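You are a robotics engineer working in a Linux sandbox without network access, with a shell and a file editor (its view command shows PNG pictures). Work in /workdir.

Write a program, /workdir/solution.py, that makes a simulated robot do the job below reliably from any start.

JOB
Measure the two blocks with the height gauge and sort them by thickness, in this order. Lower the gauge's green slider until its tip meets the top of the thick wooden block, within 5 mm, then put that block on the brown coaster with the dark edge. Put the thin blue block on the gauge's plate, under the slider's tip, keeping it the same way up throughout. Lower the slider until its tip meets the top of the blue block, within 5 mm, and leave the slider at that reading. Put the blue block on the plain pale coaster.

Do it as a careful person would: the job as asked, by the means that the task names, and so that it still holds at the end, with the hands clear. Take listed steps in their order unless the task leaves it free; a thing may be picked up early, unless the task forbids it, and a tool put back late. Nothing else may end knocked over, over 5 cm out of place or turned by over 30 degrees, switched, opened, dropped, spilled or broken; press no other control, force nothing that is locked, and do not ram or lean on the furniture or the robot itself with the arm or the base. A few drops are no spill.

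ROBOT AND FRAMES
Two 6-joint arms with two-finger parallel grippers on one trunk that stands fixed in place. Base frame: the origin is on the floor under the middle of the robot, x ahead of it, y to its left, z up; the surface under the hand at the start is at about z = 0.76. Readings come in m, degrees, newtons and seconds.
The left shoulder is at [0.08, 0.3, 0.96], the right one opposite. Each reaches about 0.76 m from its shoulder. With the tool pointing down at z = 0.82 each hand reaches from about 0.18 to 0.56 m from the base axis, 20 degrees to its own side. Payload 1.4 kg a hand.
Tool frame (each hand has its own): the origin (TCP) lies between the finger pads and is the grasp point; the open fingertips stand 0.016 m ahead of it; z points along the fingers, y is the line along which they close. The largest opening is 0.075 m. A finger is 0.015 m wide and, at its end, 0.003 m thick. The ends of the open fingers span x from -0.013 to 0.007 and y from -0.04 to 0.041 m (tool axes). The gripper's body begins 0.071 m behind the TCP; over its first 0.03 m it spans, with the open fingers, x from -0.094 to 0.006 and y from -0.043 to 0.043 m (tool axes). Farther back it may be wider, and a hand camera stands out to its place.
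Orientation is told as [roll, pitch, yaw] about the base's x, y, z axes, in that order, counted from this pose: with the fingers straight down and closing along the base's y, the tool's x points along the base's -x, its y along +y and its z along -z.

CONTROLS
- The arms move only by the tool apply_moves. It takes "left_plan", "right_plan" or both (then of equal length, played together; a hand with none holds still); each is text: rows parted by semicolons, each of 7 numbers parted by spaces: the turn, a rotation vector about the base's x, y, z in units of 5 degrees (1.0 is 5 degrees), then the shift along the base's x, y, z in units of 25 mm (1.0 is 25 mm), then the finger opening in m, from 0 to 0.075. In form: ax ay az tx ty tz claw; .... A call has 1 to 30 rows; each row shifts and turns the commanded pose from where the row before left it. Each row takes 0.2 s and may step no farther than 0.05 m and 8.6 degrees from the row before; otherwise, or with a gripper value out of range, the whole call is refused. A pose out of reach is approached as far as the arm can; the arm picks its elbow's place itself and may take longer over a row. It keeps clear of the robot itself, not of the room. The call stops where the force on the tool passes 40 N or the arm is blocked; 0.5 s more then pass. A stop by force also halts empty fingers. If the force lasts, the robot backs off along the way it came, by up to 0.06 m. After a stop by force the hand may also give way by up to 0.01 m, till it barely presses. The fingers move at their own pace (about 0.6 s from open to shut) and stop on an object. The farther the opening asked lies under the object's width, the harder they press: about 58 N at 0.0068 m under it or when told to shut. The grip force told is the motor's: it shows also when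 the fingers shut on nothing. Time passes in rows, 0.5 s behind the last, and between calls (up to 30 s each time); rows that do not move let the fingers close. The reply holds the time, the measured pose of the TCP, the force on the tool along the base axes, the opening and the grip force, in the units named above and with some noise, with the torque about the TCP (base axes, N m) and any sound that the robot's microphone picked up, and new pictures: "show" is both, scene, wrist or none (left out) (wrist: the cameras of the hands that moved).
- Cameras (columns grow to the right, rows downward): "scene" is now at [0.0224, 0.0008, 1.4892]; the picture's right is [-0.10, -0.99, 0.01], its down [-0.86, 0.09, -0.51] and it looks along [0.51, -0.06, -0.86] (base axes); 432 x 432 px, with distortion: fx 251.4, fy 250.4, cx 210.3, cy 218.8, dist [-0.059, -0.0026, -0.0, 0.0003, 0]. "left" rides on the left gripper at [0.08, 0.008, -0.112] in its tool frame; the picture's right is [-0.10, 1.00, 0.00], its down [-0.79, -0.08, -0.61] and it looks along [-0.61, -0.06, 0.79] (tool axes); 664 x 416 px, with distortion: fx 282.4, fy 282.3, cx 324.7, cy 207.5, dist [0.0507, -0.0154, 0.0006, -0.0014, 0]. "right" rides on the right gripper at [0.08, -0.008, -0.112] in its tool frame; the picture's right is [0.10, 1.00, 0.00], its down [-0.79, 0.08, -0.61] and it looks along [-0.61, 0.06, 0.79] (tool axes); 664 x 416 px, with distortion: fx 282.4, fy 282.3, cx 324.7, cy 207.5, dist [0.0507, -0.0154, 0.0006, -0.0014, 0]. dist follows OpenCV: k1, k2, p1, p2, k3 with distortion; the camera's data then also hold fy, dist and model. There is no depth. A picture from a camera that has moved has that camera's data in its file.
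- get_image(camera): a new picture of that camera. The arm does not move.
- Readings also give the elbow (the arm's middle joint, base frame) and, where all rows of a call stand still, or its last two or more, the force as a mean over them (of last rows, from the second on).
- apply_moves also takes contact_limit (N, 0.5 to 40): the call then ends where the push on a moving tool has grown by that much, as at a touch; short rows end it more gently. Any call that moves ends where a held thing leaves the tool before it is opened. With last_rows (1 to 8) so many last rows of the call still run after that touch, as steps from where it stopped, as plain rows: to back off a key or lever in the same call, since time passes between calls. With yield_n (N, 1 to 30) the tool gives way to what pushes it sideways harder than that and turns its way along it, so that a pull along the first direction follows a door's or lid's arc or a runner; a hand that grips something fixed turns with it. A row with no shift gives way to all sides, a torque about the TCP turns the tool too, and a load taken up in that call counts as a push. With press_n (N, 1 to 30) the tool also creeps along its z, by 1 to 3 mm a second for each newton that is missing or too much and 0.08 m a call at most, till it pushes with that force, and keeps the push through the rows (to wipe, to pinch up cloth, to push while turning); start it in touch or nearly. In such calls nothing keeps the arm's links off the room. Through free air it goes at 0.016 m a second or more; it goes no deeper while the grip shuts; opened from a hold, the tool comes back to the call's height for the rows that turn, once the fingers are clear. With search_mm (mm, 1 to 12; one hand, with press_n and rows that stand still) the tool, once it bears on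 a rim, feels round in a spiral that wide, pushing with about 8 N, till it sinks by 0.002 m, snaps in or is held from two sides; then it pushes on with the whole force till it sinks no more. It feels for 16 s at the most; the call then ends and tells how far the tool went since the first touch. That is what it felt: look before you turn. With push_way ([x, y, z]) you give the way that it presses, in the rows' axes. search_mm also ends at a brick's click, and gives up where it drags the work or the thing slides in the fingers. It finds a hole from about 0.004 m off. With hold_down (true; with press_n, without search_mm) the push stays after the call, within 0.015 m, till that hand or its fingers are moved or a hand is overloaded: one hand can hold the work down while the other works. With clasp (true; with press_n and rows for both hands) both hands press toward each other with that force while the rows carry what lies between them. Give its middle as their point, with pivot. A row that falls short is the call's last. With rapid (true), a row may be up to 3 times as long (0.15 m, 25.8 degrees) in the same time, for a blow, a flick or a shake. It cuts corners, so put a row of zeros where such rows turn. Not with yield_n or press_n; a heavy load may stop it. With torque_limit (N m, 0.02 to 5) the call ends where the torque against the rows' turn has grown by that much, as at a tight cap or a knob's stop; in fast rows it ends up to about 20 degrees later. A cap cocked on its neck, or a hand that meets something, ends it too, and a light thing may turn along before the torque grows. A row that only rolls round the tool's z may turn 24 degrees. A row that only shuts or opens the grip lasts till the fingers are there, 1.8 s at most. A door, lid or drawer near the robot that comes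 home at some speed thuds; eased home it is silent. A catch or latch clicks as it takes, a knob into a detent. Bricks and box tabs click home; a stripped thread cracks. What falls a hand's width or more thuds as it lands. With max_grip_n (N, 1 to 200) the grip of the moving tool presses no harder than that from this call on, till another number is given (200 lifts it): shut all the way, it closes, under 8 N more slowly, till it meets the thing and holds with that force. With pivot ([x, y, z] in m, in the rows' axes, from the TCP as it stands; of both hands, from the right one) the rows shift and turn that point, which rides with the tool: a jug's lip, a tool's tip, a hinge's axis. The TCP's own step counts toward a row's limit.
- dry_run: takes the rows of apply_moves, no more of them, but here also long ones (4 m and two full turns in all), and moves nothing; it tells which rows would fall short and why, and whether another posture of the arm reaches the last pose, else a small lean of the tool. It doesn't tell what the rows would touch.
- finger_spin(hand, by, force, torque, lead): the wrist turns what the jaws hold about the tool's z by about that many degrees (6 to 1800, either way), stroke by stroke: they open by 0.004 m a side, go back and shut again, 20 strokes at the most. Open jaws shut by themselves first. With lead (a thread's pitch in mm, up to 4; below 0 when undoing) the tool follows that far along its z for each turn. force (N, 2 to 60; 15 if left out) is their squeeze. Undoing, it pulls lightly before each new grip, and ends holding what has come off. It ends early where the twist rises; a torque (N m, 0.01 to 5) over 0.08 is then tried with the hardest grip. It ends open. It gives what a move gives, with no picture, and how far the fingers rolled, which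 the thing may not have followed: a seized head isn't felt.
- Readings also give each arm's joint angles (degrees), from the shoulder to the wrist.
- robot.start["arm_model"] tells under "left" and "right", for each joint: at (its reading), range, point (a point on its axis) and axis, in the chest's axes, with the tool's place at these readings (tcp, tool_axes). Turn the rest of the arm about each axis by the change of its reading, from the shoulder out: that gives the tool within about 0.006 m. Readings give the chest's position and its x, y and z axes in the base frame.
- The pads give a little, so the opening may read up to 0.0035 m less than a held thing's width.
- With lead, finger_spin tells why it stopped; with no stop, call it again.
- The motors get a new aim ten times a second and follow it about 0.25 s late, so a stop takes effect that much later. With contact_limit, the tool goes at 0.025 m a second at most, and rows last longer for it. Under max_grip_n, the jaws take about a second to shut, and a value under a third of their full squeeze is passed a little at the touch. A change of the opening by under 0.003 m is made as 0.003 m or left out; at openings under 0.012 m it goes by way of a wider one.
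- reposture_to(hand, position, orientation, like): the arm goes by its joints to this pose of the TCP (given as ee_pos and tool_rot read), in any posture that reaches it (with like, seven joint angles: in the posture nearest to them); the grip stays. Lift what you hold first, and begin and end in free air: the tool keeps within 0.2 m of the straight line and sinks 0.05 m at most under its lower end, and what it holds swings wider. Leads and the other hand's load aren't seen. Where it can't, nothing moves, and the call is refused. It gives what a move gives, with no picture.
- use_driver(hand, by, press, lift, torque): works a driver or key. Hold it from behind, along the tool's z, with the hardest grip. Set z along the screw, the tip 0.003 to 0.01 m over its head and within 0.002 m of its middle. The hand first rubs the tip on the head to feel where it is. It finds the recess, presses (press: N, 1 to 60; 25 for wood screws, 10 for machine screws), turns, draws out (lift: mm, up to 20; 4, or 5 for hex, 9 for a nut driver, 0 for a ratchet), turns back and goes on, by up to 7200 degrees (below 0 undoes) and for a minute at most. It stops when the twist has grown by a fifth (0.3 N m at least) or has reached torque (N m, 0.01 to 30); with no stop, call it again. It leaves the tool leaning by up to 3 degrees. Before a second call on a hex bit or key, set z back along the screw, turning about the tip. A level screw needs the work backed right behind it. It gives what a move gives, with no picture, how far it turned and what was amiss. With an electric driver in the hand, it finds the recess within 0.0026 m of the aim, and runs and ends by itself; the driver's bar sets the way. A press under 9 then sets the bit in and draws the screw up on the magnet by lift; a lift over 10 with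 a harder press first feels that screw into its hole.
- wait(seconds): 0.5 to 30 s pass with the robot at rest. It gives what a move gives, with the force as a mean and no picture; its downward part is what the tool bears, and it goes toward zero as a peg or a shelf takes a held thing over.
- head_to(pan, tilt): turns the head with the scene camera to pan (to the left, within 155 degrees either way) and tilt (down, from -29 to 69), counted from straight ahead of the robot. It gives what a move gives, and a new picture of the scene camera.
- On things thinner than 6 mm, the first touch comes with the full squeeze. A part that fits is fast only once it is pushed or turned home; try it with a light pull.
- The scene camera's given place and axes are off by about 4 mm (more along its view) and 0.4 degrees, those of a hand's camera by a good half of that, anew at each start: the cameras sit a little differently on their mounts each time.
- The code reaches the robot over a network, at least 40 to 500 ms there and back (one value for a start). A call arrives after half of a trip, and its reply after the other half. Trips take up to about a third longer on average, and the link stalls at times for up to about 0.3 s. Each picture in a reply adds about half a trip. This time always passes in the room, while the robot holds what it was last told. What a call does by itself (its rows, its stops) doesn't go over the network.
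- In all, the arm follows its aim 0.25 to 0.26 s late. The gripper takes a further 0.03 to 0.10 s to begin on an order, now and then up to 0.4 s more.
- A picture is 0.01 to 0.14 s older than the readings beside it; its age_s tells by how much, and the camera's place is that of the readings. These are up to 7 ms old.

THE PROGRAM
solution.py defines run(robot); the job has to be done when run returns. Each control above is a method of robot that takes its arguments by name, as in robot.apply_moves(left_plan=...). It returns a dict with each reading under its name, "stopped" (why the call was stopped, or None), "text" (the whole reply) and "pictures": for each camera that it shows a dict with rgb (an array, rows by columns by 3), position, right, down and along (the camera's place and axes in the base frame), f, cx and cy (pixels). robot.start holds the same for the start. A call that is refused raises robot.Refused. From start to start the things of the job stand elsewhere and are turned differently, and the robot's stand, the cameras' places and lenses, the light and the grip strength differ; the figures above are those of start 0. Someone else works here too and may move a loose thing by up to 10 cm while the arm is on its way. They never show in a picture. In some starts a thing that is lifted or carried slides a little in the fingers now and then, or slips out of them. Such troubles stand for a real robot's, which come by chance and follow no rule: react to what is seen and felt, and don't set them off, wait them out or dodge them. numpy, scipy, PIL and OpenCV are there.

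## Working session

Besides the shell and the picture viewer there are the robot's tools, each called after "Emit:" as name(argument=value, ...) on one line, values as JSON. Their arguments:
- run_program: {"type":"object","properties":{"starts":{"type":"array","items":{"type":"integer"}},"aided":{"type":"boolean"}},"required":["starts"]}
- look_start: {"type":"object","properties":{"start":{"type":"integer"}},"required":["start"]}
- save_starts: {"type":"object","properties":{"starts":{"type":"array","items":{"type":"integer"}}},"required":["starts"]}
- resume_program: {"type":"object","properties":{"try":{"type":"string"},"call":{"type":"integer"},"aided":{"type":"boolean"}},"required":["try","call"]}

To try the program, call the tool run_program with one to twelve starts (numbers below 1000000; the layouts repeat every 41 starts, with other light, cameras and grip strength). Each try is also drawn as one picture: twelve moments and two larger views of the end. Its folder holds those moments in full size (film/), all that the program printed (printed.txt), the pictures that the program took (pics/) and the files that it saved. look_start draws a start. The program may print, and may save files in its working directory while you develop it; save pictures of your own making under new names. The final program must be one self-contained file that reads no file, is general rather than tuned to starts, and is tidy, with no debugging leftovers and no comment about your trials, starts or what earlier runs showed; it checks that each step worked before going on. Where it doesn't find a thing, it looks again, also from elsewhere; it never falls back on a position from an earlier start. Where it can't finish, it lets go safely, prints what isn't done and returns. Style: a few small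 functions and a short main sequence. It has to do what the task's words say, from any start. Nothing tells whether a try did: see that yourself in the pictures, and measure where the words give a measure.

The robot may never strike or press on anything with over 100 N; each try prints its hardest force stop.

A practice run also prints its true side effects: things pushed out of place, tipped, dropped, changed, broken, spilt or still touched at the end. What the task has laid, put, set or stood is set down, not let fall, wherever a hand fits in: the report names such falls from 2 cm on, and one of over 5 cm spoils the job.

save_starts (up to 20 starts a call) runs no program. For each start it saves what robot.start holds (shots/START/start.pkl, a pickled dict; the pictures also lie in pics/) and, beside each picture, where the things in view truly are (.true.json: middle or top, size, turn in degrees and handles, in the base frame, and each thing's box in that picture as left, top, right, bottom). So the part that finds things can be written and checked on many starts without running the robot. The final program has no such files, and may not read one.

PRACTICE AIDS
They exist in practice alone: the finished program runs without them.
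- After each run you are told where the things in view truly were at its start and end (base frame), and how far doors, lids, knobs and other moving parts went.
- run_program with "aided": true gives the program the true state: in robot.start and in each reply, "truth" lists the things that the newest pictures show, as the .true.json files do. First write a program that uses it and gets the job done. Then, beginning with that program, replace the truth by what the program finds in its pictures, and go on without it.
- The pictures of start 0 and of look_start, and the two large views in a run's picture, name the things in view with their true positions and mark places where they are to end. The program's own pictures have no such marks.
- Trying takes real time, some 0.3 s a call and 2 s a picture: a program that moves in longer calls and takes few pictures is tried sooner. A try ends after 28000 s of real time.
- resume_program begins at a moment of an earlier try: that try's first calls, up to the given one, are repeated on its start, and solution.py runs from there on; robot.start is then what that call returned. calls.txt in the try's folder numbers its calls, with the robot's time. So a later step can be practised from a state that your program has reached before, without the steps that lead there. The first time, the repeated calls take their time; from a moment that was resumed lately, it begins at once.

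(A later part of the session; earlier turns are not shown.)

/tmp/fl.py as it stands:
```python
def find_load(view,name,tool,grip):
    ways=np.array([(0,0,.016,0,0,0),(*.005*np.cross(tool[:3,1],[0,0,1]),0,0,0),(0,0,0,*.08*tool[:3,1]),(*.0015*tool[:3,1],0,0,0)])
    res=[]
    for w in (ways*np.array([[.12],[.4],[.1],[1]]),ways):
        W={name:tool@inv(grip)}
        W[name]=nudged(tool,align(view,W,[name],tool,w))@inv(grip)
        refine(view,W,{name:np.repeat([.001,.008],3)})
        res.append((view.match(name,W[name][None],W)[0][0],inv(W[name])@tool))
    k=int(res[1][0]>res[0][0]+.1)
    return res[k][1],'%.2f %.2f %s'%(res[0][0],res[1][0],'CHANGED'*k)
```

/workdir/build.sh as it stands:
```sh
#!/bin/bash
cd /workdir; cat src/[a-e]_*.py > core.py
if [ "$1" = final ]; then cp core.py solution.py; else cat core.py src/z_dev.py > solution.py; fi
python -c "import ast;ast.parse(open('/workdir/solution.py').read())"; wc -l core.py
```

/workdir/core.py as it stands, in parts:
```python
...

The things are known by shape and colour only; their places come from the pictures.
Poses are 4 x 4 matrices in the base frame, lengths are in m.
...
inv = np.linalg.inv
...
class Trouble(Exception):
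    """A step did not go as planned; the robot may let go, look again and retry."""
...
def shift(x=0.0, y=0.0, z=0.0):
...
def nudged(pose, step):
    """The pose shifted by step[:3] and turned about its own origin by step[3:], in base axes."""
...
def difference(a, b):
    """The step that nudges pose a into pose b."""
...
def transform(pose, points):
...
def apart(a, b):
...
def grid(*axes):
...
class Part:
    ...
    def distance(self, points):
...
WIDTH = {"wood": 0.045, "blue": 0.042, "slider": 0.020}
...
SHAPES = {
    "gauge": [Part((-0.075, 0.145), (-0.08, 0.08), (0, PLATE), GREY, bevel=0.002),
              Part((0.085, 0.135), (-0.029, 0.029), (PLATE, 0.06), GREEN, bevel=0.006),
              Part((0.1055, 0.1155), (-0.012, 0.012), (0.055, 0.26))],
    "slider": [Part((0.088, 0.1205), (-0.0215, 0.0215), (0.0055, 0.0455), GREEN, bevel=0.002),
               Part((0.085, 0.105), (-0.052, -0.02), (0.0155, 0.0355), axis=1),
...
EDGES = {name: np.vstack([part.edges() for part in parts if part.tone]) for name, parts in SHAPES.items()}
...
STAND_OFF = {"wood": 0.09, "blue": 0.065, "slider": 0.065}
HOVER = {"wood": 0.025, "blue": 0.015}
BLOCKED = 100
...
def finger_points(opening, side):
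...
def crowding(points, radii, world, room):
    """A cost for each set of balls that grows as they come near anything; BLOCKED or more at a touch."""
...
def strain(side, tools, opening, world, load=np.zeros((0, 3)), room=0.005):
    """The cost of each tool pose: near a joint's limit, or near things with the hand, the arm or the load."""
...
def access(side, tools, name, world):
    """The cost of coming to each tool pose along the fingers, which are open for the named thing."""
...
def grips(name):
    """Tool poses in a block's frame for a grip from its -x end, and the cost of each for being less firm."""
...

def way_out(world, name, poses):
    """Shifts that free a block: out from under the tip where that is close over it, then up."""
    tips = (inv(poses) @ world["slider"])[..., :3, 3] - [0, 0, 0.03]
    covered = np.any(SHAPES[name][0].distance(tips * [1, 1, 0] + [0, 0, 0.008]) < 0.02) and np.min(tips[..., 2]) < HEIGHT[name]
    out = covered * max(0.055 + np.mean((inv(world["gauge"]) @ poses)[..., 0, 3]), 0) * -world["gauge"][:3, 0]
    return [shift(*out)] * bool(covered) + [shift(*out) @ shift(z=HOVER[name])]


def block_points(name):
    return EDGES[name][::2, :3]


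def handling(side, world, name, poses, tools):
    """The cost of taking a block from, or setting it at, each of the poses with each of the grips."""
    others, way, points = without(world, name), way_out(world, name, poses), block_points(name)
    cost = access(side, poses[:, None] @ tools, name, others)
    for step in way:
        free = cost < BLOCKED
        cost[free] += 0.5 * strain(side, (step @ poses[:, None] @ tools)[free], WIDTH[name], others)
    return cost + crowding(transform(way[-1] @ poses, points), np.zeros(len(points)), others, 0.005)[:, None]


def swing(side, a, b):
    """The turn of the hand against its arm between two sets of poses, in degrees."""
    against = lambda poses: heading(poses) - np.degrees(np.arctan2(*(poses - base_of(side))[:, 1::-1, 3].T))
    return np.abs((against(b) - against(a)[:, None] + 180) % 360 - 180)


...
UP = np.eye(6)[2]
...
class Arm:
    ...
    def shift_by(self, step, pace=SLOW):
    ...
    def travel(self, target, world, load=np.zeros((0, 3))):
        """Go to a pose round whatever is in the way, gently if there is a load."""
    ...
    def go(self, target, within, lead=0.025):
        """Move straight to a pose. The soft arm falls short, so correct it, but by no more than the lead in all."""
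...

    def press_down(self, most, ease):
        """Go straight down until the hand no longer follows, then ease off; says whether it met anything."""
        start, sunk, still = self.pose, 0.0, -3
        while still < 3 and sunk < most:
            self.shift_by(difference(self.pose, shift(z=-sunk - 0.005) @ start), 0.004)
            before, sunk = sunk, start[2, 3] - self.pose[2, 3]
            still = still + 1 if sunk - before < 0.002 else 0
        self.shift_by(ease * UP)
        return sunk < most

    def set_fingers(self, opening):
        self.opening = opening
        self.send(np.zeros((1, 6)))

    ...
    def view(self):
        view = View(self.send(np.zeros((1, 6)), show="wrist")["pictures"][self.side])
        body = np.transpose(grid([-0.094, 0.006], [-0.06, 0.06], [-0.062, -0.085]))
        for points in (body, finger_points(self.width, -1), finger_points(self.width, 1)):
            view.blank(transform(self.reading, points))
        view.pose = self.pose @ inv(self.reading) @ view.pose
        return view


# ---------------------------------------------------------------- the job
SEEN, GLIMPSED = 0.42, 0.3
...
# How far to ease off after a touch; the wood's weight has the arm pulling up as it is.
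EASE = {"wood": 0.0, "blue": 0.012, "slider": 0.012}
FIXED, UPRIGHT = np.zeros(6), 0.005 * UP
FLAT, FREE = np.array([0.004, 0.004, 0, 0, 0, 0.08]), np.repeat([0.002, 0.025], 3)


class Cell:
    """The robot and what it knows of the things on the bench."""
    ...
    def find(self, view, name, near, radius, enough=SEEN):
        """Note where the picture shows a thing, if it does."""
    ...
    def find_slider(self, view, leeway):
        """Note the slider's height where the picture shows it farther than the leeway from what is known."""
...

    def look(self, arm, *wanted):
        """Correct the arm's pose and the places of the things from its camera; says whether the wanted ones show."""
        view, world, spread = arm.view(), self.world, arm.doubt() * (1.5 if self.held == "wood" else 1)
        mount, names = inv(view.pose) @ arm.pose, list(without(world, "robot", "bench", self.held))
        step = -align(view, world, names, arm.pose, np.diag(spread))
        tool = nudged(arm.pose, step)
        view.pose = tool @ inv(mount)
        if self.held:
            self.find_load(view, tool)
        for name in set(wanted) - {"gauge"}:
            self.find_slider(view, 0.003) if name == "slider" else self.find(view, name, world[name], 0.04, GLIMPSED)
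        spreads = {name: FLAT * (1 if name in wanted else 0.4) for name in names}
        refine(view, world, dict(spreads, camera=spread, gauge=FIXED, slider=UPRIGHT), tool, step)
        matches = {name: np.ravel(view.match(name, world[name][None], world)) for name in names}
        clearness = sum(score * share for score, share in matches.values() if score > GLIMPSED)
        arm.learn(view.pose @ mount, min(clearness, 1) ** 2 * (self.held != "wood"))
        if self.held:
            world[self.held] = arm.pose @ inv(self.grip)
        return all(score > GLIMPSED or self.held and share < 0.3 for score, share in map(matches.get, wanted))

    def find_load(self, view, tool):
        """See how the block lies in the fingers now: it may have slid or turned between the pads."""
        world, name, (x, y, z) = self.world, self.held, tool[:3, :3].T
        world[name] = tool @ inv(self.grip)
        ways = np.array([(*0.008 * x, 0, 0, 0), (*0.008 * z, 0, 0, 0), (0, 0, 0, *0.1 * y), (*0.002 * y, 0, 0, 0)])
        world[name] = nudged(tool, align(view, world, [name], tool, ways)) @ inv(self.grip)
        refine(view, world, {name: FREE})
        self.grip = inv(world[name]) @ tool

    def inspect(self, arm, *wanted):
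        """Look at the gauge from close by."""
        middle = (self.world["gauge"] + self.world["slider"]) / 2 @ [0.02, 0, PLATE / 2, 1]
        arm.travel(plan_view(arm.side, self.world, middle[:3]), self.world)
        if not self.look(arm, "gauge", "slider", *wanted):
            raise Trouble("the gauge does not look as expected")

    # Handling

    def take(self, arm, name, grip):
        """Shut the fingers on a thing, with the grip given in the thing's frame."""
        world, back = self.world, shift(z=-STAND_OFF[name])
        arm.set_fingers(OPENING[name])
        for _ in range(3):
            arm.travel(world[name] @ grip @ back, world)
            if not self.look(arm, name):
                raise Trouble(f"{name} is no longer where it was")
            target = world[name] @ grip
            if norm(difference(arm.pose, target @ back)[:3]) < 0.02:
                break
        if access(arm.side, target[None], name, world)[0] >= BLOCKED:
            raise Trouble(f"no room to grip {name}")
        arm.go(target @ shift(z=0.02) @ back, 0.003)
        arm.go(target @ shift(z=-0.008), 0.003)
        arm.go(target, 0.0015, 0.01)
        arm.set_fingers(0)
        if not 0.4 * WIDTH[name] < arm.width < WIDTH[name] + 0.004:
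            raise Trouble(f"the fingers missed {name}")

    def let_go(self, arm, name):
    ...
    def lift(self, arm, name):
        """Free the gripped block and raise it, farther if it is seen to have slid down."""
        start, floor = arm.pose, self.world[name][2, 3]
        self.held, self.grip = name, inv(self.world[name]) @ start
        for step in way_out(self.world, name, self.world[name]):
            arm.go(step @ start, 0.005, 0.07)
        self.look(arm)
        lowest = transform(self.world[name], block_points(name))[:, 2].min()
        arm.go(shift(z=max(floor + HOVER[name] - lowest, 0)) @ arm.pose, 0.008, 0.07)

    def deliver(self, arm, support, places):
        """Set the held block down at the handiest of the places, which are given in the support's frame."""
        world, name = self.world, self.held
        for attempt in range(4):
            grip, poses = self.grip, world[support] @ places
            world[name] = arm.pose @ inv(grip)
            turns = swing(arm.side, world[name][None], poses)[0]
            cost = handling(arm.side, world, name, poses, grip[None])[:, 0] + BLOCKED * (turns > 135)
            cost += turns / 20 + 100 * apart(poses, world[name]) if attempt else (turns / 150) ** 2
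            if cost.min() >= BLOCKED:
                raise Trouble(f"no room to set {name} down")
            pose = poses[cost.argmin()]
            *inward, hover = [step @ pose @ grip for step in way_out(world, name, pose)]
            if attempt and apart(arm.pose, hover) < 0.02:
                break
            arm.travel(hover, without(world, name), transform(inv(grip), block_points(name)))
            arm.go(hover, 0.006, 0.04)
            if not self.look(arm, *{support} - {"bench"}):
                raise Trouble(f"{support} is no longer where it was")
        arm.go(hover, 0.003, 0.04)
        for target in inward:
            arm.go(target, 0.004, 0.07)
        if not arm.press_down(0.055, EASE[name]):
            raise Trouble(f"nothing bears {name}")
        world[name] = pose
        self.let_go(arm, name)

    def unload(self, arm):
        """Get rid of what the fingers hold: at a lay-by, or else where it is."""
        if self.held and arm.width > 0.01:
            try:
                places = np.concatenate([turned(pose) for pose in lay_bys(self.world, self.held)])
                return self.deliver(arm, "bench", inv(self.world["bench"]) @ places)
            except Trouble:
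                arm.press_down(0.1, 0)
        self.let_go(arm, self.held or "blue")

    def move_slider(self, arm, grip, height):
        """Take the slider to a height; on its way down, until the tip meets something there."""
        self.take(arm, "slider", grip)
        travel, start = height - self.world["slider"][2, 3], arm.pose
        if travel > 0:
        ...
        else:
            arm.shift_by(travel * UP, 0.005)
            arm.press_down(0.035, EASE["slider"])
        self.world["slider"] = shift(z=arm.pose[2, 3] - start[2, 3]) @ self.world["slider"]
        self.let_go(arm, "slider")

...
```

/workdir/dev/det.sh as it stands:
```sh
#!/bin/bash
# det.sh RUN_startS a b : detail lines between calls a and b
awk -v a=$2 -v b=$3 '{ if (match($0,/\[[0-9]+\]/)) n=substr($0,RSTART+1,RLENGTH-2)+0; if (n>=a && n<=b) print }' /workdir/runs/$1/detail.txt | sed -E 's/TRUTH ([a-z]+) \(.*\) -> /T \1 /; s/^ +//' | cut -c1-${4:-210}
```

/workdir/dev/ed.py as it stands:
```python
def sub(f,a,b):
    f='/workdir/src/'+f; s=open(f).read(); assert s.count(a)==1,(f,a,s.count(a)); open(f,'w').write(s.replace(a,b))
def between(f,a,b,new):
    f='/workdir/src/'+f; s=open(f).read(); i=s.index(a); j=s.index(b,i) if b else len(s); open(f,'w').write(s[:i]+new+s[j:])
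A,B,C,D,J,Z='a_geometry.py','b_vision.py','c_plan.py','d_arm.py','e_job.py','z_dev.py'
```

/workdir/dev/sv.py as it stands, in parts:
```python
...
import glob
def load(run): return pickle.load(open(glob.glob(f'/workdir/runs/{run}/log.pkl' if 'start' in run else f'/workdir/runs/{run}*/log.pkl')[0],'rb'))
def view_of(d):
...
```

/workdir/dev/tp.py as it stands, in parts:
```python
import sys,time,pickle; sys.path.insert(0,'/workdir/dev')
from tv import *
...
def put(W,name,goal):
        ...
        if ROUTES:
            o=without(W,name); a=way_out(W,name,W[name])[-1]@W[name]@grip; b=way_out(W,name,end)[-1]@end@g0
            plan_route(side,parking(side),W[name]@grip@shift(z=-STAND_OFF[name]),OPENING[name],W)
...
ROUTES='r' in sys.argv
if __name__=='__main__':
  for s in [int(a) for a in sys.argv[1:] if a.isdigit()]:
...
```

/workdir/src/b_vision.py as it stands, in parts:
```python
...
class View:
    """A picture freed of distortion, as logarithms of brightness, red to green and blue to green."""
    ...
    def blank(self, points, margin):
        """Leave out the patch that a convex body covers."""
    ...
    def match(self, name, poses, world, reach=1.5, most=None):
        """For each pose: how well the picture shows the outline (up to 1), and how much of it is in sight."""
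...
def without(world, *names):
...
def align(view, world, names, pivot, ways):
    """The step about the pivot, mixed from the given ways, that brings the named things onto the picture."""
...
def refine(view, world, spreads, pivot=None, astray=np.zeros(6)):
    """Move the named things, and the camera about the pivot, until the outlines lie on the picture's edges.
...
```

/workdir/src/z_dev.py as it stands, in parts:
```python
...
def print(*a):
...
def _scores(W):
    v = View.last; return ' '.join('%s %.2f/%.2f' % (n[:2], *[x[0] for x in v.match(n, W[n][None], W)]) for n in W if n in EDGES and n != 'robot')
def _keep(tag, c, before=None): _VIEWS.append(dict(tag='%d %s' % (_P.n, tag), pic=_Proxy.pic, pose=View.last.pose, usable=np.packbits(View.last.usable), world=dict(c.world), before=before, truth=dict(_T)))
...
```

```bash
cd /workdir && cat > /tmp/e4.py <<'E'
import sys; sys.path.insert(0,'/workdir/dev')
from ed import *
between(C,'def way_out(','def swing(','''def way_out(world, name, poses):
    """For each pose, the least shift away from the column after which the block can rise past the slider."""
    shifts = shift(*-np.outer(world["gauge"][:3, 0], np.arange(0, 0.12, 0.005)))
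    risen = shift(z=HOVER[name]) @ shifts[:, None] @ poses
    gaps = SHAPES[name][0].distance(transform(inv(risen) @ world["slider"], EDGES["slider"][::3, :3]))
    return shifts[(gaps.min(-1) > 0.016).argmax(0)]


def block_points(name):
    return EDGES[name][::2, :3]


def handling(side, world, name, poses, tools):
    """The cost of taking a block from, or setting it at, each of the poses with each of the grips."""
    others, outside, points = without(world, name), way_out(world, name, poses) @ poses, block_points(name)
    risen = shift(z=HOVER[name]) @ outside
    cost = access(side, poses[:, None] @ tools, name, others)
    for stage in outside, risen:
        free = cost < BLOCKED
        cost[free] += 0.3 * strain(side, (stage[:, None] @ tools)[free], WIDTH[name], others)
    return cost + (crowding(transform(risen, points), np.zeros(len(points)), others, 0.005)
                   + 10 * apart(poses, outside))[:, None]


''')
between(D,'    def press_down(','    def set_fingers(','''    def press_down(self, over, most, ease):
        """Go down the plumb line through a pose until the hand stalls, then ease off; says whether it did stall."""
        top, sunk, still = self.pose[2, 3], 0.0, -3
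        while still < 3 and sunk < most:
            self.shift_by(difference(self.pose, over) * (1 - UP) * (still == 0) - 0.005 * UP, 0.004)
            before, sunk = sunk, top - self.pose[2, 3]
            still = still + 1 if sunk - before < 0.002 else 0
        self.shift_by(ease * UP)
        return sunk < most

''')
between(D,'        body = np.transpose(grid(',None,'''        view.pose = self.pose @ inv(self.reading) @ view.pose
        view.blank(transform(self.pose, np.transpose(grid([-0.094, 0.006], [-0.05, 0.05], [-0.071, -0.085]))), 4)
        return view
''')
sub(J,'EASE = {"wood": 0.0, "blue": 0.012, "slider": 0.012}','EASE = {"wood": 0.0, "blue": 0.02, "slider": 0.02}')
sub(J,'''FLAT, FREE = np.array([0.004, 0.004, 0, 0, 0, 0.08]), np.repeat([0.002, 0.025], 3)
''','''FLAT, PINCHED = np.array([0.004, 0.004, 0, 0, 0, 0.08]), np.repeat([0.001, 0.008], 3)
''')
between(J,'    def look(self','    def inspect(','''    def look(self, arm, *wanted):
        """Correct the arm's pose and the places of the things from its camera; says whether the wanted ones show."""
        view, world, spread = arm.view(), self.world, arm.doubt() * (1.5 if self.held == "wood" else 1)
        mount, names = inv(view.pose) @ arm.pose, list(without(world, "robot", "bench", self.held))
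        if self.held:
            self.find_load(view, arm.pose)
            view.blank(transform(world.pop(self.held), block_points(self.held)), 4)
        for side in -1, 1:
            view.blank(transform(arm.pose, finger_points(arm.width, side)), 8)
        step = -align(view, world, names, arm.pose, np.diag(spread))
        tool = nudged(arm.pose, step)
        view.pose = tool @ inv(mount)
        if "slider" in wanted:
            self.find_slider(view, 0.003)
        for name in without(dict.fromkeys(wanted), "gauge", "slider"):
            self.find(view, name, world[name], 0.03, GLIMPSED) or self.find(view, name, world[name], 0.13)
        spreads = {name: FLAT * (1 if name in wanted else 0.4) for name in names}
        refine(view, world, dict(spreads, camera=spread, gauge=FIXED, slider=UPRIGHT), tool, step)
        matches = {name: np.ravel(view.match(name, world[name][None], world)) for name in names}
        clearness = sum(score * share for score, share in matches.values() if score > GLIMPSED)
        arm.learn(view.pose @ mount, min(clearness, 1) ** 2 * (self.held != "wood"))
        if self.held:
            world[self.held] = arm.pose @ inv(self.grip)
            return all(score > GLIMPSED / 2 or share < 0.3 for score, share in map(matches.get, wanted))
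        return all(matches[name][0] > GLIMPSED for name in wanted)

    def find_load(self, view, tool):
        """See whether the block has slid down in the fingers or, if it is the heavy one, turned between them."""
        name, pads = self.held, tool[:3, 1]
        level, tipping = np.cross(pads, UP[:3]), 0.08 * (name == "wood")
        fits = []
        for down, aside, round_pads in (0.002, 0.002, 0), (0.016, 0.005, tipping):
            ways = np.array([down * UP, [*aside * level, 0, 0, 0], [0, 0, 0, *round_pads * pads], [*0.0015 * pads, 0, 0, 0]])
            trial = {name: tool @ inv(self.grip)}
            trial[name] = nudged(tool, align(view, trial, [name], tool, ways)) @ inv(self.grip)
            refine(view, trial, {name: PINCHED})
            fits.append((view.match(name, trial[name][None], trial)[0][0], trial[name]))
        (unmoved, _), (moved, pose) = fits
        if moved > unmoved + 0.12:
            self.grip = inv(pose) @ tool
        self.world[name] = tool @ inv(self.grip)

''')
sub(J,'''        arm.go(target @ shift(z=0.02) @ back, 0.003)
        arm.go(target @ shift(z=-0.008), 0.003)
        arm.go(target, 0.0015, 0.01)
''','''        for short in STAND_OFF[name] - 0.02, 0.028, 0.011:
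            arm.go(target @ shift(z=-short), 0.006)
        arm.go(target, 0.003)
''')
sub(J,'''        start, floor = arm.pose, self.world[name][2, 3]
        self.held, self.grip = name, inv(self.world[name]) @ start
        for step in way_out(self.world, name, self.world[name]):
            arm.go(step @ start, 0.005, 0.07)
''','''        floor, outside = self.world[name][2, 3], way_out(self.world, name, self.world[name][None])[0] @ arm.pose
        self.held, self.grip = name, inv(self.world[name]) @ arm.pose
        arm.go(outside, 0.006, 0.04)
        arm.go(shift(z=HOVER[name]) @ outside, 0.005, 0.07)
''')
between(J,'            cost += turns / 20','    def unload(','''            cost += apart(poses, world[name]) * (100 if attempt else 4) + (turns / 20 if attempt else (turns / 150) ** 2)
            if cost.min() >= BLOCKED:
                raise Trouble(f"no room to set {name} down")
            pose = poses[cost.argmin()]
            out = way_out(world, name, pose[None])[0]
            hover = shift(z=HOVER[name]) @ out @ pose @ grip
            if attempt and apart(arm.pose, hover) < 0.02:
                break
            arm.travel(hover, without(world, name), transform(inv(grip), block_points(name)))
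            if not self.look(arm, *{support} - {"bench"}):
                raise Trouble(f"{support} is no longer where it was")
        arm.go(hover, 0.006, 0.04)
        if not arm.press_down(hover, 0.055, EASE[name]):
            raise Trouble(f"nothing bears {name}")
        arm.go(inv(out) @ arm.pose, 0.004, 0.04)
        world[name] = pose
        self.let_go(arm, name)

''')
sub(J,'arm.press_down(0.1, 0)','arm.press_down(arm.pose, 0.1, EASE[self.held])')
sub(J,'arm.press_down(0.035, EASE["slider"])','arm.press_down(start, 0.035, EASE["slider"])')
E
python /tmp/e4.py; ./build.sh; python - <<'E'
s=open('/workdir/dev/tp.py').read()
s=s.replace("a=way_out(W,name,W[name])[-1]@W[name]@grip; b=way_out(W,name,end)[-1]@end@g0","a=shift(z=HOVER[name])@way_out(W,name,W[name][None])[0]@W[name]@grip; b=shift(z=HOVER[name])@way_out(W,name,end[None])[0]@end@g0")
open('/workdir/dev/tp.py','w').write(s)
E
python dev/tp.py r 0 8 9 14 2>&1 | cut -c1-330
cat > dev/tr.py <<'E'
# replay hand looks offline: python dev/tr.py 'pattern' [held]
import sys; sys.path.insert(0,'/workdir/dev')
from sv import *
np.set_printoptions(precision=1,suppress=True,linewidth=200)
class FA(Arm):
    def __init__(s,d):
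        s.b=b=d['before']; s.d=d; s.side=b['side']; s.reading=b['reading']; s.width=b['width']; s.p=b['pose']
    pose=property(lambda s:s.p)
    def doubt(s): return s.b['doubt']
    def learn(s,p,w): s.p=p; s.w=w
    def send(s,*a,**k): return {'pictures':{s.side:s.d['pic']}}
_vi=View.__init__
def vi(s,p): _vi(s,p); View.last=s
View.__init__=vi
def replay(d,grip=None):
    c=Cell.__new__(Cell); b=d['before']; c.world=dict(b['world']); c.held=b['held']; c.grip=b['grip'] if grip is None else grip; a=FA(d)
    return c,a,c.look(a,*b['wanted'])
def scores(W): return ' '.join('%s %.2f/%.2f'%(n[:2],*[x[0] for x in View.last.match(n,W[n][None],W)]) for n in W if n in EDGES and n!='robot')
if __name__=='__main__':
  for run in sorted(glob.glob('/workdir/runs/'+sys.argv[1])):
    g0=None
    for d in load(run.split('/')[-1])['views']:
        b=d['before']
        if not b or not b['held']: g0=None; continue
        if g0 is None: g0=b['grip']
        if not b['wanted']: continue
        c,a,ok=replay(d,g0); T=d['truth']; n,s=b['held'],b['wanted'][0]
        rel=(c.world[n]-c.world[s])[:3,3]; 
        e=(rel-np.subtract(T[n][:3],T[s][:3]))*1000 if s in T else ''
        print(run[19:],d['tag'].split()[0],n,s,ok,'relerr',e,'corr',difference(b['pose'],a.pose)[:3]*1000,'CH'*(c.grip is not g0),'%s %.2f/%.2f'%(s,*np.ravel(View.last.match(s,c.world[s][None],c.world))),'tilt',T[n][4])
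E
python dev/tr.py '010*'
```

```text
999 core.py
 0 r z[ 0.5  0.7 -0.5] c0.3 |W r tilt 45 az  90>  90 o-30,59 c1.3 rise 2 |B l tilt 56 az  -8>   0 o-19,20 c2.9 rise 5 | l z[ 0.7  0.  -0.7] c0.6 |P l tilt 56 az  -0> -90 o-25,20 c5.3 rise 0 8s
 8 l z[ 0.5  0.3 -0.8] c0.4 |W l tilt 15 az -90>-120 o 20,73 c2.5 rise 0 |B l tilt 15 az -91> -90 o 15,20 c3.3 rise 7 | l z[ 0.5  0.  -0.9] c0.5 |P l tilt 30 az  -0> -45 o -6,22 c4.2 rise 1 7s
 9 r z[ 0.4  0.9 -0.4] c0.4 |W r tilt 70 az  90>  90 o-30,59 c1.5 rise 1 |B l tilt 56 az -18>   0 o-19,20 c2.7 rise 0 | l z[ 1.   0.  -0.3] c1.8 |P l tilt 56 az  -0> -30 o-12,20 c4.3 rise 0 7s
14 l z[ 0.7  0.  -0.7] c0.3 |W r tilt 70 az  90>  45 o-30,59 c2.5 rise-0 |B l tilt 56 az  12>   0 o-19,20 c2.7 rise 0 | l z[ 0.7  0.  -0.7] c0.4 |P l tilt 56 az  -0> -45 o-12,20 c4.3 rise 0 7s
tart0 54 wood brown True relerr [3.2 0.4 1.2] corr [1.3 2.7 6.7]  brown 0.44/0.44 tilt 1
tart0 86 blue gauge True relerr  corr [1.8 0.1 2.2]  gauge 0.45/0.60 tilt 7
tart0 139 blue pale True relerr [-4.6 -3.3  4.8] corr [ 1.5 -0.9  4.1]  pale 0.62/0.83 tilt 7
tart0 172 blue pale True relerr [-4.3 -0.4  0.9] corr [ 1.3 -0.4  2.7]  pale 0.70/0.83 tilt 1
tart14 77 wood brown True relerr [-3.6  0.8 -7.8] corr [ -5.9   7.2 -11.4]  brown 0.24/0.82 tilt 11
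tart22 58 wood brown True relerr [2.3 3.  2. ] corr [-3.   2.  11.7] CH brown 0.55/0.55 tilt 2
tart22 89 blue gauge True relerr  corr [-3.   1.1  1.9]  gauge 0.48/0.54 tilt 2
tart22 143 blue pale True relerr [-1.6 -5.1  7.7] corr [-1.9  2.9 -2.3]  pale 0.76/1.00 tilt 16
tart3 47 wood brown True relerr [ 1.1  2.7 -0.7] corr [-1.3 -0.1  4.7]  brown 0.44/0.43 tilt 1
tart3 85 blue gauge True relerr  corr [ 1.4 -0.1  0.1]  gauge 0.53/0.49 tilt 1
tart3 152 blue pale True relerr [-0.1 -5.3  2.8] corr [-1.8  2.3  0.9]  pale 0.81/1.00 tilt 9
tart3 182 blue pale True relerr [ 0.  -8.   3.8] corr [-1.9 -1.7  0.8]  pale 0.58/1.00 tilt 15
tart3 219 blue pale True relerr [-0.6 -5.7  5.2] corr [-0.2 -0.3  1.2]  pale 0.57/1.00 tilt 15
tart3 256 blue pale True relerr [-1.2 -5.6  5.1] corr [-0.1 -0.3  1. ]  pale 0.59/1.00 tilt 15
tart4 54 wood brown True relerr [0.4 1.7 3.8] corr [-1.1  4.6  3. ]  brown 0.41/0.43 tilt 3
tart4 87 blue gauge True relerr  corr [-2.6 -0.6  1.3]  gauge 0.35/0.60 tilt 1
tart4 149 blue pale True relerr [-2.1 -4.5 -0. ] corr [ 1.7 -0.4 -6.9]  pale 0.44/0.73 tilt 0
tart4 177 blue pale True relerr [-4.  -7.1  2. ] corr [ 0.3 -1.7 -6.9]  pale 0.34/0.98 tilt 6
tart4 208 blue pale True relerr [ -4.1 -11.    1. ] corr [ 0.3 -2.3 -7.3]  pale 0.55/1.00 tilt 5
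tart4 246 blue pale True relerr [-1.3 -2.6  5.3] corr [ 1.2 -0.  -5.9]  pale 0.66/0.81 tilt 4
tart9 45 wood brown True relerr [8.4 8.5 8.9] corr [ 0.3 -0.5  3.5]  brown 0.00/0.00 tilt 12
tart9 87 wood brown True relerr [-0.4 -0.1 -1.2] corr [-1.8  2.   1.5]  brown 0.30/0.26 tilt 0
tart9 120 wood brown True relerr [-2.5  0.5  1.9] corr [-2.2  4.   0.8]  brown 0.36/0.24 tilt 1
tart9 160 wood brown True relerr [-4.3 -0.2  2.8] corr [-2.   2.5  1.5] CH brown 0.43/0.53 tilt 4
tart9 194 wood brown True relerr [-4.8  0.2  0.7] corr [0.7 3.5 1.6]  brown 0.26/0.24 tilt 1
tart9 232 blue gauge True relerr  corr [ 3.8 -2.2  1.9]  gauge 0.55/0.45 tilt 1
tart9 290 blue pale True relerr [ 1.  -5.6  2.9] corr [ 1.  -0.5 -0.3]  pale 0.54/1.00 tilt 7
tart9 324 blue pale True relerr [ 1.1 -6.   2.7] corr [ 1.  -0.2  0.6]  pale 0.62/1.00 tilt 8
tart9 348 blue pale True relerr [-1.  -0.2  2.7] corr [-0.2  1.8  1.7]  pale 0.85/0.75 tilt 3
```

```bash
cd /workdir && dev/det.sh 010_start22 48 60 | grep -v 'go off'; python dev/tl.py '010_start22'
```

```text
T wood (0.514, 0.11, 0.795, -135.0, 0)
T wood (0.517, 0.111, 0.802, -135.0, 0)
T wood (0.526, 0.118, 0.807, -135.0, 3)
[54] look right () -> True corr [-0.   3.1 -4.9] [0.1 0.2 0.4] | ga 0.50/0.28 sl 0.41/0.26 wo 0.78/0.57 bl 0.00/0.00 br 0.00/0.00 pa 0.00/0.00
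ga(575 75 760 -45) wo(542 123 812 -134) bl(437 -41 760 -46) br(430 -232 760 -45) pa(325 -113 760 -45) rd 96.7 grip change [7.  1.2 1.5] [-0.4 -4.6 -0.1]
T wood (0.528, 0.12, 0.819, -135.0, 4)
[55] lifted width 44.8
T wood (0.417, -0.222, 0.831, -151.0, 3)
[56] travel right to [ 399.4 -251.5  854.6] off [ 0.6  6.1 26.2] [ 1.6 -2.  -0.3]
T wood (0.415, -0.226, 0.81, -151.0, 2)
[58] look right ('brown',) -> True corr [-2.7  2.4 11.2] [ 0.6  0.1 -0.4] | ga 0.47/0.26 sl 0.00/0.00 wo 0.61/0.57 bl 0.80/1.00 br 0.55/0.60 pa 0.83/0.58
ga(575 75 760 -45) wo(427 -226 811 -150) bl(436 -41 760 -47) br(429 -232 760 -46) pa(326 -113 760 -45) rd 96.7 grip change [ 0.5  0.2 -0.1] [-0.2  0.1  0. ]
T wood (0.417, -0.231, 0.795, -151.0, 1)
T wood (0.418, -0.233, 0.791, -151.0, 1)
T wood (0.418, -0.233, 0.785, -151.0, 1)
T wood (0.417, -0.233, 0.78, -151.0, 1)
T wood (0.418, -0.233, 0.775, -151.0, 1)
T wood (0.418, -0.233, 0.77, -151.0, 1)
T wood (0.422, -0.231, 0.77, -150.0, 1)
start22:54 wood tilt 45 d [7. 9. 2.] rot -5 0.57 0.90 CHANGED
start22:58 wood tilt 45 d [10.  7.  2.] rot -5 0.55 0.84 CHANGED
start22:86 blue tilt 56 d [2. 2. 1.] rot 0 0.73 0.77 
start22:89 blue tilt 56 d [1. 4. 0.] rot 0 0.57 0.58 
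start22:139 blue tilt 49 d [ 0.  3. -4.] rot 10 0.47 0.70 CHANGED
start22:143 blue tilt 49 d [ 3.  1. -0.] rot 0 0.29 0.38 
```

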